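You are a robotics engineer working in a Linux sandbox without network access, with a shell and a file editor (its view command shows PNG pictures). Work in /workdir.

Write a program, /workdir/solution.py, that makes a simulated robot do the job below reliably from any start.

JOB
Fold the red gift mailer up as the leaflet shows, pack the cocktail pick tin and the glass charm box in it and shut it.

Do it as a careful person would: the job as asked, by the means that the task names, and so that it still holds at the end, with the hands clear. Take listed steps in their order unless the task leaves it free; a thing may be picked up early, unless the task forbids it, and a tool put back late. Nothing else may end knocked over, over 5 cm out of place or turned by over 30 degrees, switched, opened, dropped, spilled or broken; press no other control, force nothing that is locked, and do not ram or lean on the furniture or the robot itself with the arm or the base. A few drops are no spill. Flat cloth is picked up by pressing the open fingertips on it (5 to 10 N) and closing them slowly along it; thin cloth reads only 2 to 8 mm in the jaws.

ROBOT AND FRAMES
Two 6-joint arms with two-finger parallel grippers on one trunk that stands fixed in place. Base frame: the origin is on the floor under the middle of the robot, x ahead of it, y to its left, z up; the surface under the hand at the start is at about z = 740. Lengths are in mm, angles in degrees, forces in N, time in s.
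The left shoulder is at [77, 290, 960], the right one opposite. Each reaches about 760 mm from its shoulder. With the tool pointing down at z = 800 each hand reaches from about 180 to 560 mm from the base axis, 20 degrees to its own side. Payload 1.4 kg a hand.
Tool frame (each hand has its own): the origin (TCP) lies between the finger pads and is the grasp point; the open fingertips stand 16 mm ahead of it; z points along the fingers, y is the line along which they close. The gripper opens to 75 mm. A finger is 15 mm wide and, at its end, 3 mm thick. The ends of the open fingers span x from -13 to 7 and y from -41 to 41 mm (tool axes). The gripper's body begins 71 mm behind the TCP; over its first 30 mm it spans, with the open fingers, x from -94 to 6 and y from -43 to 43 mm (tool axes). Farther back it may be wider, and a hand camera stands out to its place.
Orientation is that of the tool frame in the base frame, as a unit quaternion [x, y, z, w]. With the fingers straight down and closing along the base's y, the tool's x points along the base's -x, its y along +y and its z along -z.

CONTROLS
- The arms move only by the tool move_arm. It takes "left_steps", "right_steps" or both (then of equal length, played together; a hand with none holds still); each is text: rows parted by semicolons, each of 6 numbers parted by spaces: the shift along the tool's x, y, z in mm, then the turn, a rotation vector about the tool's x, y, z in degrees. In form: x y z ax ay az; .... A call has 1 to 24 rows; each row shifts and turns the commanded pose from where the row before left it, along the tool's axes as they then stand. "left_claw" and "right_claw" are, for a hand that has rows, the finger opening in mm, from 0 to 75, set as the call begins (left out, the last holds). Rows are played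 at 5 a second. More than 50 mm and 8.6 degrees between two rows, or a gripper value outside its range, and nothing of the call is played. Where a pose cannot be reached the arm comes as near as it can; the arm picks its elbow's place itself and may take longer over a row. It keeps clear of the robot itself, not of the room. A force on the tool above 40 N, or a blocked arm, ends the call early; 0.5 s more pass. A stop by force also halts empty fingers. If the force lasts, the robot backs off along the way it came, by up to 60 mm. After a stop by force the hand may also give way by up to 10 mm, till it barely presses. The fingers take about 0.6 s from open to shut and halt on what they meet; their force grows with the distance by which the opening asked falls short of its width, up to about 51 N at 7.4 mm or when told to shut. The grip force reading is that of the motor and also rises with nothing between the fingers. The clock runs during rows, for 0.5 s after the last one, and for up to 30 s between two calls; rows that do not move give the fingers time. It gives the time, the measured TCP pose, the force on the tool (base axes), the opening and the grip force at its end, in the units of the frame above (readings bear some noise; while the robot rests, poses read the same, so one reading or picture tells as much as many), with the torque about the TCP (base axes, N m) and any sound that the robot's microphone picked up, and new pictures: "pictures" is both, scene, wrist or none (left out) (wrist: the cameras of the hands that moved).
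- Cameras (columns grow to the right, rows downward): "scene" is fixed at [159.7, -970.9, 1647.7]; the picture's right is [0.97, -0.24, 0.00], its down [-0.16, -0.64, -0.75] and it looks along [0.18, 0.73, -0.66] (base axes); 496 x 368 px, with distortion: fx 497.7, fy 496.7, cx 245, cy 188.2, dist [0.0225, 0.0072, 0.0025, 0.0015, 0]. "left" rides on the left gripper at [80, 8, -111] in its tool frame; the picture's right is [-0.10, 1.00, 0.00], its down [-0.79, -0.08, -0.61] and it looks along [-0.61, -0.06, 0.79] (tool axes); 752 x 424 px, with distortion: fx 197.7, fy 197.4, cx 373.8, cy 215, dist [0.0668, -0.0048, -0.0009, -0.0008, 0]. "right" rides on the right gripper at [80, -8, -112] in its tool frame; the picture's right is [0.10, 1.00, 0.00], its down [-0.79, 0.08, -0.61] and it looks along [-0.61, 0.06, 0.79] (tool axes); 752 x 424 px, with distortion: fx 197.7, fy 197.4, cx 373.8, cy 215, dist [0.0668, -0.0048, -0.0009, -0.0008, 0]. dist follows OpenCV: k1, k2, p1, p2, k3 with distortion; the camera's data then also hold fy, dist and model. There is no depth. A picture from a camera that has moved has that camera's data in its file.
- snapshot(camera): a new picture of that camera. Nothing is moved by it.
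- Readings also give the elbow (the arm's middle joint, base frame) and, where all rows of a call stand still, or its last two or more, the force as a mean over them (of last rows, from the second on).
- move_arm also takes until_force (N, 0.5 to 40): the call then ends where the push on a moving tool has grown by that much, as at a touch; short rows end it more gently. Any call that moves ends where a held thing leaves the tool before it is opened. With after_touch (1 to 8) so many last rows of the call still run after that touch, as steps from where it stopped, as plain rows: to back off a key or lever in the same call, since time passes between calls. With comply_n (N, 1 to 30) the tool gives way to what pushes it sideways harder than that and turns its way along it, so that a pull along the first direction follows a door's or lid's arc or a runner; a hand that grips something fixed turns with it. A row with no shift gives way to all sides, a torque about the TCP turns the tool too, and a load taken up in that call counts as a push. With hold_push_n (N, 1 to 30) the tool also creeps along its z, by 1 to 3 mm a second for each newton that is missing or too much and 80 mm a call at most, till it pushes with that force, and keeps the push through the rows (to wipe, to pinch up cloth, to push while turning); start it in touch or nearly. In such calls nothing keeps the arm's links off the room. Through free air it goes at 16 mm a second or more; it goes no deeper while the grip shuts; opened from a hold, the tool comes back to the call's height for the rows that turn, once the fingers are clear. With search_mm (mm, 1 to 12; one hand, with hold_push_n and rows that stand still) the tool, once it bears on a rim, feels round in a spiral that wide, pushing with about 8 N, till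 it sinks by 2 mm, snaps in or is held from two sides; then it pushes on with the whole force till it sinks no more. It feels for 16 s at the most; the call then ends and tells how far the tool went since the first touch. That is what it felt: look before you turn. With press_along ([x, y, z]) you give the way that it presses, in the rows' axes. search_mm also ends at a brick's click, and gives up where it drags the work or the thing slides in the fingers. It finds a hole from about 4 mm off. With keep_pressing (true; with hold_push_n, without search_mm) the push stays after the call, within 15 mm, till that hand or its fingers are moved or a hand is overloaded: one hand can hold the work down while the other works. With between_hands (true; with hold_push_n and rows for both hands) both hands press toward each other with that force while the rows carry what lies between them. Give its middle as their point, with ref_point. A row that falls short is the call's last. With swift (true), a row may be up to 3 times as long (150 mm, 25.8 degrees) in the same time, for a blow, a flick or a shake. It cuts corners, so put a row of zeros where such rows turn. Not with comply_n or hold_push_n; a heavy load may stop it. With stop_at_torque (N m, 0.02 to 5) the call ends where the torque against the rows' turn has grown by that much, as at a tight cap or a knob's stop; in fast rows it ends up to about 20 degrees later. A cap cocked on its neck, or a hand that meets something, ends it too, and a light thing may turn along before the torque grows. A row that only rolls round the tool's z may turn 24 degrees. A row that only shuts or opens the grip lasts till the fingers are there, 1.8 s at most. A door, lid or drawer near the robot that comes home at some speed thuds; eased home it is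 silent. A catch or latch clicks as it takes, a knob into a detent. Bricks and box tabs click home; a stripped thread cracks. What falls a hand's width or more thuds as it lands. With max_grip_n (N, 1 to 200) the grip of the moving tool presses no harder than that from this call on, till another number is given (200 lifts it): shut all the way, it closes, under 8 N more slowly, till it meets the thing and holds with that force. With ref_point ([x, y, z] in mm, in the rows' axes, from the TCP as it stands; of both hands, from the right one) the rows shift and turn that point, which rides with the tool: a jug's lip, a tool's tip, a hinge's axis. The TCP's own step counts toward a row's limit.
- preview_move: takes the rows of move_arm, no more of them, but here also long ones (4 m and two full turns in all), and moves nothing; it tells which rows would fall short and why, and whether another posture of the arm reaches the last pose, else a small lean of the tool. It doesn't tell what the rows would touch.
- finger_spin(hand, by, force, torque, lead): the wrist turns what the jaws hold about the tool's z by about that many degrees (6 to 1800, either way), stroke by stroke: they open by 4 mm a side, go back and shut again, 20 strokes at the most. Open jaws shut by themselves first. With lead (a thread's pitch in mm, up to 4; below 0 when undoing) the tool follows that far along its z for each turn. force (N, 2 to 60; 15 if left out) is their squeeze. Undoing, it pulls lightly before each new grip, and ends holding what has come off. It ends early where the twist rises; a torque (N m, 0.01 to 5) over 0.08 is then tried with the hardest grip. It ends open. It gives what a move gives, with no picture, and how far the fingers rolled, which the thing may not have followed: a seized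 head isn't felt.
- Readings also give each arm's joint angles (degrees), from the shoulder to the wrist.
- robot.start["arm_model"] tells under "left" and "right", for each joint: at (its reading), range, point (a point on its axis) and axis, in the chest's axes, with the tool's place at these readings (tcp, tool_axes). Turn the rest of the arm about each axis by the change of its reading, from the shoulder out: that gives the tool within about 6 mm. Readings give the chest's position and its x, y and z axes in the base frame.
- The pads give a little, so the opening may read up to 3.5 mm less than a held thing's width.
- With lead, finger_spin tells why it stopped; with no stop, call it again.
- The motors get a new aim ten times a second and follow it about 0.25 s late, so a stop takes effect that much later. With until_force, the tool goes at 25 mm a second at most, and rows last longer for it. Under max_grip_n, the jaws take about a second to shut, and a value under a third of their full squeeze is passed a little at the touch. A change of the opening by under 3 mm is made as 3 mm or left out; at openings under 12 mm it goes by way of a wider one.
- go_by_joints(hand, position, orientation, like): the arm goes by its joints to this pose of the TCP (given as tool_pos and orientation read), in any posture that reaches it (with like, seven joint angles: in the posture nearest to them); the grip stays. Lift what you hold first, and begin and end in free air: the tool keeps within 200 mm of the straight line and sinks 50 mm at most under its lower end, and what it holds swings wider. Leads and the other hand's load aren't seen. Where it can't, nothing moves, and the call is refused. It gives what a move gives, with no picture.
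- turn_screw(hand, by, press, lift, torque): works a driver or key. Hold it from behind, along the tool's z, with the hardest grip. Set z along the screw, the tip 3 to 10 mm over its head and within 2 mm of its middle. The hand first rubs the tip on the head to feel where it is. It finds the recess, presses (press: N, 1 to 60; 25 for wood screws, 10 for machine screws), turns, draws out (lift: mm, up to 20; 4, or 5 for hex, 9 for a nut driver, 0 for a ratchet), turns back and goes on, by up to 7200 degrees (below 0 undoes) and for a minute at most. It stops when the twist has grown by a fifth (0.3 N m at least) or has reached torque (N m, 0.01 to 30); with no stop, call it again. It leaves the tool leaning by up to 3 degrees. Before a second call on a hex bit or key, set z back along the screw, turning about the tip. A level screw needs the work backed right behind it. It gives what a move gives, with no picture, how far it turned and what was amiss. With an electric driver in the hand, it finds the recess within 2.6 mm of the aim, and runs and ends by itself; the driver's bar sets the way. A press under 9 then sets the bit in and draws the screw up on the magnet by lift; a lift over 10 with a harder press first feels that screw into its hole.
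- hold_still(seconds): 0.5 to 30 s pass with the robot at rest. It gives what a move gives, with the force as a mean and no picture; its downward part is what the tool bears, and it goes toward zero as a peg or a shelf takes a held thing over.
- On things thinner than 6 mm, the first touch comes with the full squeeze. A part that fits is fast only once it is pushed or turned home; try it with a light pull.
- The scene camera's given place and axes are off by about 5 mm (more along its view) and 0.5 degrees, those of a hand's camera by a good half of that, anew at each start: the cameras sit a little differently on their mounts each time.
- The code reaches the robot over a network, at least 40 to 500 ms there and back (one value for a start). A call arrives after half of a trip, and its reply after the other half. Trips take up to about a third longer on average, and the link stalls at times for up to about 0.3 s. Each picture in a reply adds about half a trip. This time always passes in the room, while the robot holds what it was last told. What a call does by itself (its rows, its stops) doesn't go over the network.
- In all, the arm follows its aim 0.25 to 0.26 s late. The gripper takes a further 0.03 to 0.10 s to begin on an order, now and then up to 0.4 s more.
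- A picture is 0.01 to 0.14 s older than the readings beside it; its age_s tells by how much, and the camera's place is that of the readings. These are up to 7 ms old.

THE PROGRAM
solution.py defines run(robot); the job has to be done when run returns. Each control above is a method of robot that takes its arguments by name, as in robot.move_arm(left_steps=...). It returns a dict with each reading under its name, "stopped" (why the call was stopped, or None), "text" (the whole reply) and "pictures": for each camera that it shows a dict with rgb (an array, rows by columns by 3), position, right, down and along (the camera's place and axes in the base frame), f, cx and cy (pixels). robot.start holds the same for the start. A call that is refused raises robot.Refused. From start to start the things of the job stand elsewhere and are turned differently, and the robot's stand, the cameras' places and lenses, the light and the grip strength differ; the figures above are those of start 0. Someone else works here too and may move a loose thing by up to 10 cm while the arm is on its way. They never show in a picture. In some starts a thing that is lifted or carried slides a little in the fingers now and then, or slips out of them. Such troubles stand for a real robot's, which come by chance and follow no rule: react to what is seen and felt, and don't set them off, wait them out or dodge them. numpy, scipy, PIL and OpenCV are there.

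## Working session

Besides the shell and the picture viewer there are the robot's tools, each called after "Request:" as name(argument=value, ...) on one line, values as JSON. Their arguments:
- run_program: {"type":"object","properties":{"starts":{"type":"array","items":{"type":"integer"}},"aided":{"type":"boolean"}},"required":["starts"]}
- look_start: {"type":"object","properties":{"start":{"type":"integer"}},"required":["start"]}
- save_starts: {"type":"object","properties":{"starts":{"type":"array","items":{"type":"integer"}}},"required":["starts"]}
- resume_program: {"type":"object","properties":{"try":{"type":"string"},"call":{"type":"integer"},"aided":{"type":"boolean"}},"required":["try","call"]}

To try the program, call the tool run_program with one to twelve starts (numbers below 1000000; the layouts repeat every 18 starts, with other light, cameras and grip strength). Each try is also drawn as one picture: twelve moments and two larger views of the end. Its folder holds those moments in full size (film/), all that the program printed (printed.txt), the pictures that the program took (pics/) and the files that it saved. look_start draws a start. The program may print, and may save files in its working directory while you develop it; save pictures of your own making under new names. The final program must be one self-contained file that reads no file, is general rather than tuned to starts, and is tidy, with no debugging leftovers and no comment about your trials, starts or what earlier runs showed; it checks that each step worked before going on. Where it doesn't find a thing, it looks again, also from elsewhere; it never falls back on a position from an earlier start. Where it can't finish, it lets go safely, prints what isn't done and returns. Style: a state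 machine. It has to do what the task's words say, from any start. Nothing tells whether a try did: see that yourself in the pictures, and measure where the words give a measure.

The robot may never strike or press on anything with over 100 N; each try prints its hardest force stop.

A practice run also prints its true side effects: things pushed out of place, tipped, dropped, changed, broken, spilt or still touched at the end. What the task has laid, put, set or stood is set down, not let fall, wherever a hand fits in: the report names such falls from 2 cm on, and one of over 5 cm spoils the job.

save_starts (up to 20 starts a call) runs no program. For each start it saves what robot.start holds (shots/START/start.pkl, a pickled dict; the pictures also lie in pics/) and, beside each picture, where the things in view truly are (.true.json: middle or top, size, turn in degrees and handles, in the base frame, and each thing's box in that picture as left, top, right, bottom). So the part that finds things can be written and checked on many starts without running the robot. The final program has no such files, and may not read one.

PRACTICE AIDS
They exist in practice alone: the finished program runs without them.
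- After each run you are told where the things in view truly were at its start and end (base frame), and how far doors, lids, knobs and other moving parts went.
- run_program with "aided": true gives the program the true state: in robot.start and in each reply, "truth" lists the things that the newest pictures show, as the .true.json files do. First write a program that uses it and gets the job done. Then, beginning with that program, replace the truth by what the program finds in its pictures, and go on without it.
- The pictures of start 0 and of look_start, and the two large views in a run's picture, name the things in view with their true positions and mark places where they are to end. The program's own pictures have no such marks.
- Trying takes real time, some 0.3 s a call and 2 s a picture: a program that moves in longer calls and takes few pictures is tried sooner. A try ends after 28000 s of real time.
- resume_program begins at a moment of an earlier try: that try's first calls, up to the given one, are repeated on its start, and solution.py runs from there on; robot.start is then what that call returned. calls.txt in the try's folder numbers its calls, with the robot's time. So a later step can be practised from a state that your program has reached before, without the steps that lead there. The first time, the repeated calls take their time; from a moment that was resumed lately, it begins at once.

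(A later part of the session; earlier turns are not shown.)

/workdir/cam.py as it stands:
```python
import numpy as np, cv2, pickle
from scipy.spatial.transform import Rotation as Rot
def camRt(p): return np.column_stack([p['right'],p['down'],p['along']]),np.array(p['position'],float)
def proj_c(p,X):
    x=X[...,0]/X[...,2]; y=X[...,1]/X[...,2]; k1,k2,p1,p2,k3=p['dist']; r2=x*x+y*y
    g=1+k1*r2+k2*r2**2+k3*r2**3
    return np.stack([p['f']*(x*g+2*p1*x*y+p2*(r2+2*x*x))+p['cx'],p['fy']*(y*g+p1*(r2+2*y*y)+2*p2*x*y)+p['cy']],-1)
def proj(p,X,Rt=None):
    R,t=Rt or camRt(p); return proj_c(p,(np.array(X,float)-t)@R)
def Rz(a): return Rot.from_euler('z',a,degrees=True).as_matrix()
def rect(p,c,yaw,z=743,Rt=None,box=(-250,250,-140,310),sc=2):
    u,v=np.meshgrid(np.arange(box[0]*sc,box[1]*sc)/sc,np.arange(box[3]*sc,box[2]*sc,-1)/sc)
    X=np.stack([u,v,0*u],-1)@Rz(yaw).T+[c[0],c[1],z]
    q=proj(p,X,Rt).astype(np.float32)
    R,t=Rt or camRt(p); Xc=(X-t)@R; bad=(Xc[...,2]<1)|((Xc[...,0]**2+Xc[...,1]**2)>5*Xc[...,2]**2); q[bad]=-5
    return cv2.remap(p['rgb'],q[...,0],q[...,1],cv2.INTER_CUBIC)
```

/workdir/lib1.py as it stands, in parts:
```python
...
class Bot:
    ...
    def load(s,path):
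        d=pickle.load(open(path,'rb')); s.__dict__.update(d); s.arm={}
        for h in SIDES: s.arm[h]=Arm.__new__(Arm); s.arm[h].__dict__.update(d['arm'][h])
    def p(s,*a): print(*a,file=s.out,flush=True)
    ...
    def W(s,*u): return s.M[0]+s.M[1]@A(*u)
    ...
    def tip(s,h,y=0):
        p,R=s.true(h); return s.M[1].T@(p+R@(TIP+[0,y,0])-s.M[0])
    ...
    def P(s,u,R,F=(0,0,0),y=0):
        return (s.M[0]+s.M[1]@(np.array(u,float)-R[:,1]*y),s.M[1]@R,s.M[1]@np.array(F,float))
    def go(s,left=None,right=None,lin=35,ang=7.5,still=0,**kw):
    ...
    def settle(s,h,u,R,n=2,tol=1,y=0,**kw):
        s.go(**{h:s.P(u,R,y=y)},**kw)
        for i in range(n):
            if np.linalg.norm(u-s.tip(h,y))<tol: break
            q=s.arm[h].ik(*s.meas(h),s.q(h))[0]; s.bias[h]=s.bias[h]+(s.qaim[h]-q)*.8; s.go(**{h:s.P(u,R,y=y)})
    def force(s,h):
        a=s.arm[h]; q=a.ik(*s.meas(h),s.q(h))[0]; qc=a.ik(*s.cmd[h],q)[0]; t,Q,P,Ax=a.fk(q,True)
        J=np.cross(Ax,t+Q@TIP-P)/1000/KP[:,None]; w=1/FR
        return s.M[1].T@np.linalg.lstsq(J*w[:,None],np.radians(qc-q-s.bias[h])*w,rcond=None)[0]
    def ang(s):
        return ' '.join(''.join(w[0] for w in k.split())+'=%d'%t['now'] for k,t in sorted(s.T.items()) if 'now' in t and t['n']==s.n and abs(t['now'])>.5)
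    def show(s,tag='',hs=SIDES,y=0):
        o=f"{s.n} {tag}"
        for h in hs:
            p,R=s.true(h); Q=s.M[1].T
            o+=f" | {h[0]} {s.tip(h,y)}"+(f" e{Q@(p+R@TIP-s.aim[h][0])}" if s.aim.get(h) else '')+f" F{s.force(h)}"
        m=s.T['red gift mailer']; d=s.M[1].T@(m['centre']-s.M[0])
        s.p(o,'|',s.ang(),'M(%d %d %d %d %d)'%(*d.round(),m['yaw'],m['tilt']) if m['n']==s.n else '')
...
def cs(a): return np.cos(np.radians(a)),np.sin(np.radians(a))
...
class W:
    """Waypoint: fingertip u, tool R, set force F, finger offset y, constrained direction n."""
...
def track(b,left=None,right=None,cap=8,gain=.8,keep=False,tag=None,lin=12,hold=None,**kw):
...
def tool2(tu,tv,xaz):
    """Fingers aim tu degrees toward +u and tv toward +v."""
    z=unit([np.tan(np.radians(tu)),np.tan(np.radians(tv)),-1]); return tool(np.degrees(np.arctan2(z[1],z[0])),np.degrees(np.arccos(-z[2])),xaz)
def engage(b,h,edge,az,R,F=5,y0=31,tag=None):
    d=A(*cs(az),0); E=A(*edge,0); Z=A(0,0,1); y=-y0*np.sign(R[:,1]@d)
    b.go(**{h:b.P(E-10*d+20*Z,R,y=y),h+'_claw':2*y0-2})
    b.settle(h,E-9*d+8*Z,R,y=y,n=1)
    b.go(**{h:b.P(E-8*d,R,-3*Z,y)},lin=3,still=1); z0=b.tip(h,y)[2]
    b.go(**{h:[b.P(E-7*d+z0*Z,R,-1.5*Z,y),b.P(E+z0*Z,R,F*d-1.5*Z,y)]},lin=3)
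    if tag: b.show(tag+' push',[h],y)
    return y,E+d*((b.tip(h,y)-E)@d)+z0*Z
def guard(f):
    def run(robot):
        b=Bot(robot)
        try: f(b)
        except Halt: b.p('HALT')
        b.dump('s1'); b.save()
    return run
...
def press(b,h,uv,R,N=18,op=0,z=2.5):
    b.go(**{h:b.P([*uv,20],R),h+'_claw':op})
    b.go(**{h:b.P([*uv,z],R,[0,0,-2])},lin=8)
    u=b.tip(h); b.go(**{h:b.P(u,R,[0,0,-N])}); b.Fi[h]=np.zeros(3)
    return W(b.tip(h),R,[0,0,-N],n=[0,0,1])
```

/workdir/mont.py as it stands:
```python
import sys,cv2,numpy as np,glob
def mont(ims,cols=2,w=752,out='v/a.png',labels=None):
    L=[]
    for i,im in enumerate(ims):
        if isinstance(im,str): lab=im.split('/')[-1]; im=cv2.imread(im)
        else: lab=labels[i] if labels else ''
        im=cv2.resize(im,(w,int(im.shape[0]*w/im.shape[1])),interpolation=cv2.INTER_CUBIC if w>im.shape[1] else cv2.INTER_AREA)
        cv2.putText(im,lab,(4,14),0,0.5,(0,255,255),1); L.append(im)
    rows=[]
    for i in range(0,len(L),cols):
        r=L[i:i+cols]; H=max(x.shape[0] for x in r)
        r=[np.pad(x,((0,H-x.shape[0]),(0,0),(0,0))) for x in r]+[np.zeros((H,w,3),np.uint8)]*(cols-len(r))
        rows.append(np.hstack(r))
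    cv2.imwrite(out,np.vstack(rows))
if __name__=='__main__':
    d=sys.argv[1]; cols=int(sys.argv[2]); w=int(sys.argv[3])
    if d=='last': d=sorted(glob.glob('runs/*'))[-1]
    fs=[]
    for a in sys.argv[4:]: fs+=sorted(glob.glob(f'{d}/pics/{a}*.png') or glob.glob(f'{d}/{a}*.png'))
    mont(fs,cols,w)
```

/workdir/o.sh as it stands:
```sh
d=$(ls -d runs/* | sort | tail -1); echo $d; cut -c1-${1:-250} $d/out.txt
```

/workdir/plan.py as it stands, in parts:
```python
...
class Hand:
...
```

```bash
cd /workdir && sh o.sh; d=$(ls -d runs/* | tail -1); python3 - <<'EOF'
import glob,cv2
from mont import mont
d=sorted(glob.glob('runs/*'))[-1]; fs=sorted(glob.glob(d+'/pics/*right.png'))[1:]
mont([cv2.imread(fs[i])[130:330,270:490] for i in (1,3,4,6,8,9)],3,440,labels=[fs[i][-13:] for i in (1,3,4,6,8,9)])
EOF
```

```text
runs/023_start10
15 hold | l [3.9 0.1 1.1] e[-2.6  0.2 -2.3] F[  0.4  -0.6 -16.8] | r [  61.  -135.6   38.5] e[ 1.  -5.6 -1.5] F[-2.   1.  -5.7] |  M(0 0 1 -83 0)
16 above | r [  60.5 -133.3   19.8] e[ 0.6 -3.8 -0.4] F[-1.   0.6 -1.7] |  M(0 0 1 -83 0)
18 settled | r [  61.7 -129.3    6.4] e[ 1.8 -0.9 -1.6] F[-1.1  0.4 -2.9] |  M(0 0 1 -83 0)
19 touch | r [  61.6 -130.     5.1] e[ 1.7 -2.5  5. ] F[ -4.3   2.9 -15.7] |  M(0 0 1 -83 0)
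20 touch | r [  61.7 -130.2    4.8] e[ 1.8 -2.8  4.5] F[ -3.8   2.8 -18.1] |  M(0 0 1 -83 0)
21 push1 | r [  63.1 -121.6    5.5] e[ 3.1 -2.1  0.3] F[-1.2  1.8 -6. ] |  M(0 0 1 -83 0)
22 push3 | r [  63.9 -120.2    5.7] e[ 4.  -0.7  0.8] F[-1.5  3.6 -6.3] |  M(0 0 1 -83 0)
23 push5 | r [  64.  -119.2    5.6] e[4.1 0.2 0.8] F[-1.5  5.4 -6.1] |  M(0 0 1 -83 0)
25 above | r [  58.2 -128.9   19.3] e[-1.8  0.6 -0.8] F[ 0.5  0.2 -0.4] |  M(0 0 1 -83 0)
26 settled | r [  60.3 -128.7    8.1] e[ 0.  -0.2  0.2] F[-0.5  1.3 -4.6] |  M(0 0 1 -83 0)
27 touch | r [  62.6 -131.9    4.4] e[ 2.5 -4.4  4.2] F[ -1.8   3.3 -14.5] |  M(0 0 1 -83 0)
28 touch | r [  62.6 -132.3    4.3] e[ 2.5 -4.8  3.8] F[ -1.9   3.5 -17.7] |  M(0 0 1 -83 0)
29 push1 | r [  63.3 -130.3    4.4] e[  3.4 -10.6  -1.2] F[-0.5  3.  -7.1] |  M(0 0 1 -83 0)
30 push3 | r [  63.5 -129.3    4.5] e[ 3.6 -9.6 -1. ] F[-0.8  5.1 -7.7] |  M(0 0 1 -83 0)
31 push5 | r [  62.7 -118.9    5.3] e[2.8 0.6 0.9] F[-1.1  5.9 -7.2] |  M(0 1 1 -83 0)
```

View /workdir/v/a.png

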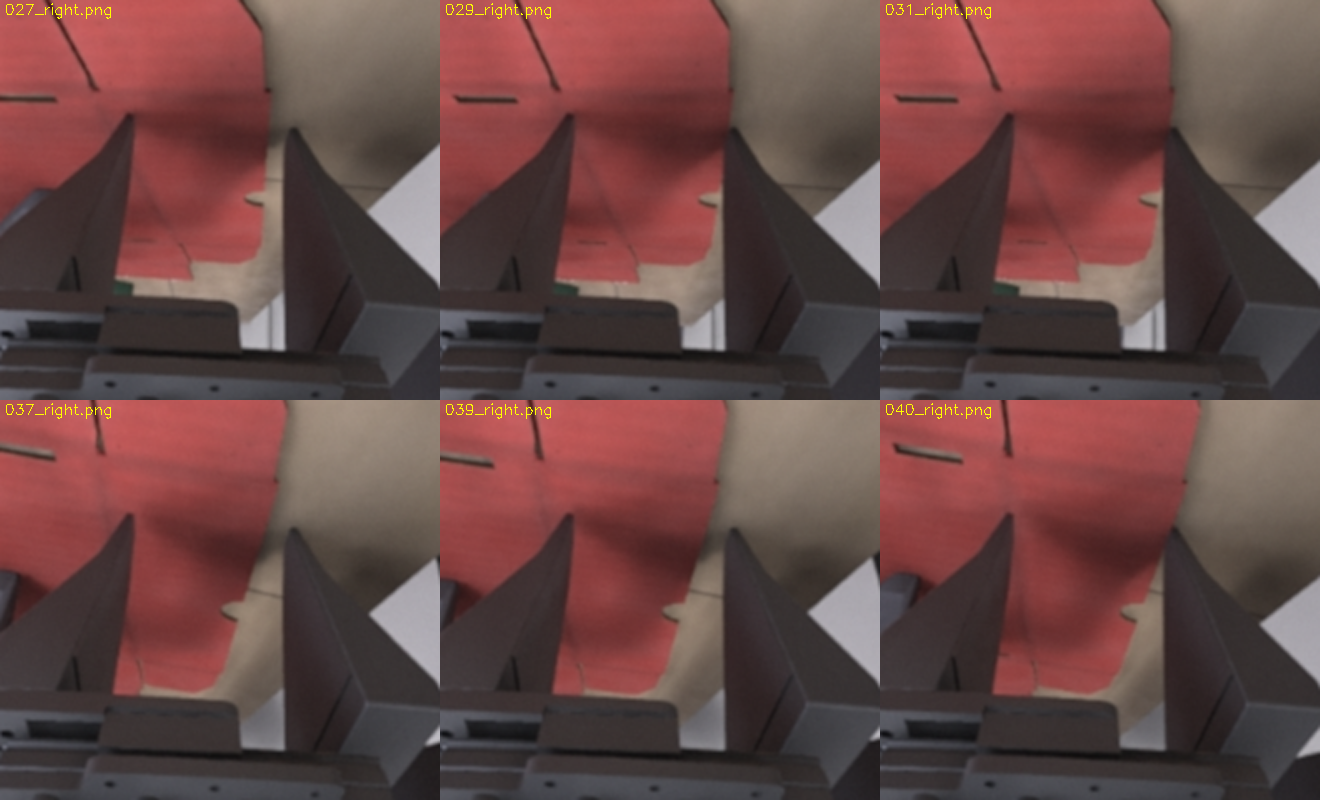

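```bash
cd /workdir && python3 - <<'EOF'
s=open('lib1.py').read()
a=s.index('def engage'); e=s.index('def guard')
s=s[:a]+'''def low(R): return 1+max(-7*R[2,0],6*R[2,0])
def engage(b,h,edge,az,R,F=6,y0=31,tag=None):
    d=A(*cs(az),0); E=A(*edge,0); Z=A(0,0,1); y=-y0*np.sign(R[:,1]@d); z0=low(R)
    b.go(**{h:b.P(E-8*d+20*Z,R,y=y),h+'_claw':2*y0-2})
    b.settle(h,E-7*d+(z0+5)*Z,R,y=y,n=1)
    b.go(**{h:b.P(E-6*d+z0*Z,R,-4*Z,y)},lin=3,still=1); z0=b.tip(h,y)[2]
    for f,fz in ((1,3),(3,3),(F,3),(F,1)):
        b.go(**{h:b.P(E+z0*Z,R,f*d-fz*Z,y)},lin=3)
    if tag: b.show(tag+' push z0=%.1f'%z0,[h],y)
    return y,E+d*((b.tip(h,y)-E)@d)+z0*Z
'''+s[e:]
open('lib1.py','w').write(s)
EOF
cat > e14.py <<'EOF'
@guard
def run(b):
    b.load('/workdir/runs/004_start10/s0.pkl')
    RL=tool2(22,0,270); u=60; R=tool2(-20,8,0)
    b.go(left=b.P([10,5,30],RL),right=b.P([u,-130,40],R),left_claw=0,right_claw=60,pictures='both')
    H=press(b,'left',(10,5),RL); b.show('hold')
    y,E=engage(b,'right',(u,-119.5),90,R,tag='fw'); hv=E[1]+63
    def wp(a,r=63,F=6,n=True,R=R):
        c,s=cs(a); e=A(0,-c,s); return W(A(u,hv,E[2])+r*e,R,-F*e,y,e if n else None)
    for a in (4,8,12,16,20,25,30,35,40,45,50,45,40,35,30,25):
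        track(b,H,wp(a),keep=a!=4,hold='left'); t=b.tip('right',y); an=np.degrees(np.arctan2(t[2]-E[2],hv-t[1])); c,s=cs(an); F=b.force('right')
        b.p(a,t,'an %.0f ft %.1f fr %.1f'%(an,F@A(0,s,c),F@A(0,c,-s)),b.ang(),b.mp())
        if a>=12 and b.T['front wall']['now']<2: break
EOF
cat lib1.py e14.py > solution.py
```

```text
(no output)
```

Request:
resume_program(try="runs/004_start10", call=11, aided=true)

```text
start 10: the program ran to its end; ended at 48 s after 16 calls; force stops 0; side effects: gift box is still touched; picture: runs/024_start10/film.png
truly, at the start (base frame, mm): red gift mailer middle [364.0, 6.0, 741.0], turned -83.0 degrees; cocktail pick tin middle [413.0, 258.0, 749.0], turned -40.0 degrees; red gift mailer inside top [368.0, 6.0, 743.0], turned -83.0 degrees; glass charm box middle [423.0, -311.0, 750.0], turned -116.0 degrees; red gift mailer left wall top middle [344.0, 165.0, 741.0], turned to 0.0 degrees (shut 90.0, open 0.0); red gift mailer left inner wall middle [340.0, 199.0, 741.0], turned to 0.0 degrees (shut 90.0, open 0.0); red gift mailer right front ear middle [293.0, -119.0, 741.0], turned to -0.0 degrees (shut 90.0, open 0.0); red gift mailer left outer wall middle [349.0, 130.0, 741.0], turned to -0.0 degrees (shut 90.0, open 0.0); red gift mailer right outer wall middle [380.0, -118.0, 741.0], turned to -0.0 degrees (shut 90.0, open 0.0); red gift mailer right wall top middle [384.0, -153.0, 741.0], turned to 0.0 degrees (shut 90.0, open 0.0); red gift mailer right inner wall middle [389.0, -187.0, 741.0], turned to 0.0 degrees (shut 90.0, open 0.0); red gift mailer left back ear middle [436.0, 131.0, 741.0], turned to 0.0 degrees (shut 90.0, open 0.0); red gift mailer left front ear middle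 [264.0, 109.0, 741.0], turned to -0.0 degrees (shut 90.0, open 0.0); red gift mailer front wall middle [277.0, -5.0, 741.0], turned to 0.0 degrees (shut 90.0, open 0.0); red gift mailer right back ear middle [465.0, -97.0, 741.0], turned to 0.0 degrees (shut 90.0, open 0.0); red gift mailer left lid wing middle [525.0, 132.0, 741.0], turned to 0.0 degrees (shut 90.0, open 0.0)
truly, at the end (base frame, mm): red gift mailer middle [365.0, 6.0, 741.0], turned -83.0 degrees; cocktail pick tin middle [413.0, 258.0, 749.0], turned -40.0 degrees; red gift mailer inside top [369.0, 7.0, 743.0], turned -83.0 degrees; glass charm box middle [423.0, -311.0, 750.0], turned -116.0 degrees; red gift mailer back wall middle [453.0, 18.0, 742.0], turned to 0.0 degrees (shut 90.0, open 0.0); red gift mailer front wall middle [278.0, -5.0, 742.0], turned to 0.0 degrees (shut 90.0, open 0.0); red gift mailer right front ear middle [294.0, -119.0, 742.0], turned to 0.0 degrees (shut 90.0, open 0.0); red gift mailer right outer wall middle [381.0, -118.0, 742.0], turned to 0.0 degrees (shut 90.0, open 0.0); red gift mailer left outer wall middle [349.0, 130.0, 742.0], turned to 0.0 degrees (shut 90.0, open 0.0); red gift mailer right wall top middle [386.0, -152.0, 742.0], turned to -0.0 degrees (shut 90.0, open 0.0); red gift mailer left back ear middle [436.0, 131.0, 742.0], turned to 0.0 degrees (shut 90.0, open 0.0); red gift mailer right back ear middle [466.0, -97.0, 742.0], turned to 0.0 degrees (shut 90.0, open 0.0); red gift mailer left front ear middle [264.0, 109.0, 742.0], turned to 0.0 degrees (shut 90.0, open 0.0); red gift mailer left wall top middle [344.0, 165.0, 742.0], turned to -0.0 degrees (shut 90.0, open 0.0); red gift mailer right inner wall middle [390.0, -186.0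, 742.0], turned to -0.0 degrees (shut 90.0, open 0.0); red gift mailer lid middle [538.0, 29.0, 742.0], turned to -0.0 degrees (shut 90.0, open 0.0)
truly, parts that move: red gift mailer left wall top turns from 90 (shut) to 0 (open) degrees: 0 at the start, 0 to 0 on the way, -0 at the end; red gift mailer left inner wall turns from 90 (shut) to 0 (open) degrees: 0 at the start, 0 to 0 on the way, 0 at the end; red gift mailer right front ear turns from 90 (shut) to 0 (open) degrees: -0 at the start, -0 to -0 on the way, 0 at the end; red gift mailer left outer wall turns from 90 (shut) to 0 (open) degrees: -0 at the start, -0 to -0 on the way, 0 at the end; red gift mailer right outer wall turns from 90 (shut) to 0 (open) degrees: -0 at the start, -0 to -0 on the way, 0 at the end; red gift mailer right wall top turns from 90 (shut) to 0 (open) degrees: 0 at the start, 0 to 0 on the way, -0 at the end; red gift mailer right inner wall turns from 90 (shut) to 0 (open) degrees: 0 at the start, 0 to 0 on the way, -0 at the end; red gift mailer left back ear turns from 90 (shut) to 0 (open) degrees: 0 at the start, 0 to 0 on the way, 0 at the end
```

```bash
cd /workdir && sh o.sh
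```

```text
runs/024_start10
15 hold | l [ 4.2 -0.2  1.3] e[-2.6  0.3 -2.3] F[  0.5  -0.6 -17.2] | r [  61.6 -134.2   36.9] e[ 1.6 -4.2 -3.1] F[-0.7  0.4 -2.9] |  M(0 0 1 -83 0)
23 fw push z0=4.9 | r [  64.5 -118.     5.8] e[4.7 1.5 0.7] F[-1.2  6.8 -4.9] |  M(0 1 1 -83 0)
4 [  64.2 -117.6    6.7] an 2 ft 5.3 fr 4.5  M(0 1 1 y0 t0)
8 [  64.5 -116.8   12.1] an 7 ft 7.2 fr 3.8 fw=5 M(0 1 1 y0 t0)
12 [  64.4 -116.4   15. ] an 9 ft 8.8 fr 2.7 fw=7 M(0 1 1 y0 t0)
16 [ 37.  -65.5  44.4] an 75 ft 1.4 fr -1.6  M(0 1 1 y0 t0)
```

```bash
cd /workdir && cat > t5.py <<'EOF'
exec(open('plan.py').read())
for Y in (0,-100):
  for tu,tv,xaz in ((0,-7,0),(-15,-7,0),(-30,-7,0),(0,-7,-19),(0,-7,-170),(-15,-7,-170),(15,-7,0),(0,0,0)):
    o=[]
    for X in range(240,400,20):
        R=tool2(tu,tv,xaz); y=31*np.sign(R[1,1]); H=Hand('right',[98,213,1],R,60,y,[0,-5,0],X=X,Y=Y); o.append(f'{X}:J{H.j} {H.jm:.0f}')
    print(Y,tu,tv,xaz,' '.join(o))
EOF
python3 t5.py; cat > t6.py <<'EOF'
import pickle,json,glob,numpy as np,cv2
from cam import *
from mont import mont
ims=[]
for s in range(18):
    st=pickle.load(open(f'shots/{s}/start.pkl','rb')); p=st['pictures']['scene']
    ims.append(rect(p,(0,0),-90,z=740,box=(-550,550,50,850),sc=.3)[...,::-1].copy())
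    for x in (160,385,560,668): cv2.line(ims[-1],(0,int((850-x)*.3)),(20,int((850-x)*.3)),(0,255,0))
    cv2.line(ims[-1],(165,0),(165,240),(0,255,0))
mont(ims,5,330,labels=[str(s) for s in range(18)])
EOF
python3 t6.py
```

```text
0 0 -7 0 240:J4 26 260:J4 22 280:J4 17 300:J4 11 320:J4 -1 340:J4 -50 360:J4 -50 380:J4 -50
0 -15 -7 0 240:J4 38 260:J4 34 280:J4 30 300:J4 25 320:J4 19 340:J4 11 360:J4 -50 380:J4 -50
0 -30 -7 0 240:J4 48 260:J4 44 280:J4 40 300:J4 36 320:J4 31 340:J4 25 360:J4 17 380:J4 -50
0 0 -7 -19 240:J4 22 260:J4 17 280:J4 11 300:J4 -1 320:J4 -50 340:J4 -50 360:J4 -50 380:J4 -50
0 0 -7 -170 240:J6 18 260:J6 19 280:J6 20 300:J4 19 320:J4 14 340:J4 6 360:J4 -50 380:J4 -50
0 -15 -7 -170 240:J6 24 260:J6 25 280:J6 26 300:J6 26 320:J4 25 340:J4 19 360:J4 10 380:J4 -50
0 15 -7 0 240:J4 11 260:J4 6 280:J4 -3 300:J4 -50 320:J4 -50 340:J4 -50 360:J4 -50 380:J4 -50
0 0 0 0 240:J4 37 260:J4 34 280:J4 30 300:J4 26 320:J4 21 340:J4 14 360:J4 -50 380:J4 -50
-100 0 -7 0 240:J4 33 260:J4 29 280:J4 26 300:J4 21 320:J4 16 340:J4 10 360:J4 -3 380:J4 -50
-100 -15 -7 0 240:J4 38 260:J4 35 280:J4 31 300:J4 27 320:J4 23 340:J4 17 360:J4 10 380:J4 -50
-100 -30 -7 0 240:J6 36 260:J6 35 280:J4 34 300:J4 31 320:J4 26 340:J4 21 360:J4 15 380:J4 5
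-100 0 -7 -19 240:J4 30 260:J4 26 280:J4 22 300:J4 17 320:J4 11 340:J4 0 360:J4 -50 380:J4 -50
-100 0 -7 -170 240:J6 32 260:J4 31 280:J4 28 300:J4 24 320:J4 19 340:J4 13 360:J4 5 380:J4 -50
-100 -15 -7 -170 240:J6 39 260:J4 36 280:J4 32 300:J4 28 320:J4 23 340:J4 18 360:J4 11 380:J4 -50
-100 15 -7 0 240:J4 25 260:J4 22 280:J4 18 300:J4 13 320:J4 7 340:J4 -6 360:J4 -50 380:J4 -50
-100 0 0 0 240:J4 44 260:J4 41 280:J4 38 300:J4 35 320:J4 31 340:J4 26 360:J4 21 380:J4 13
```

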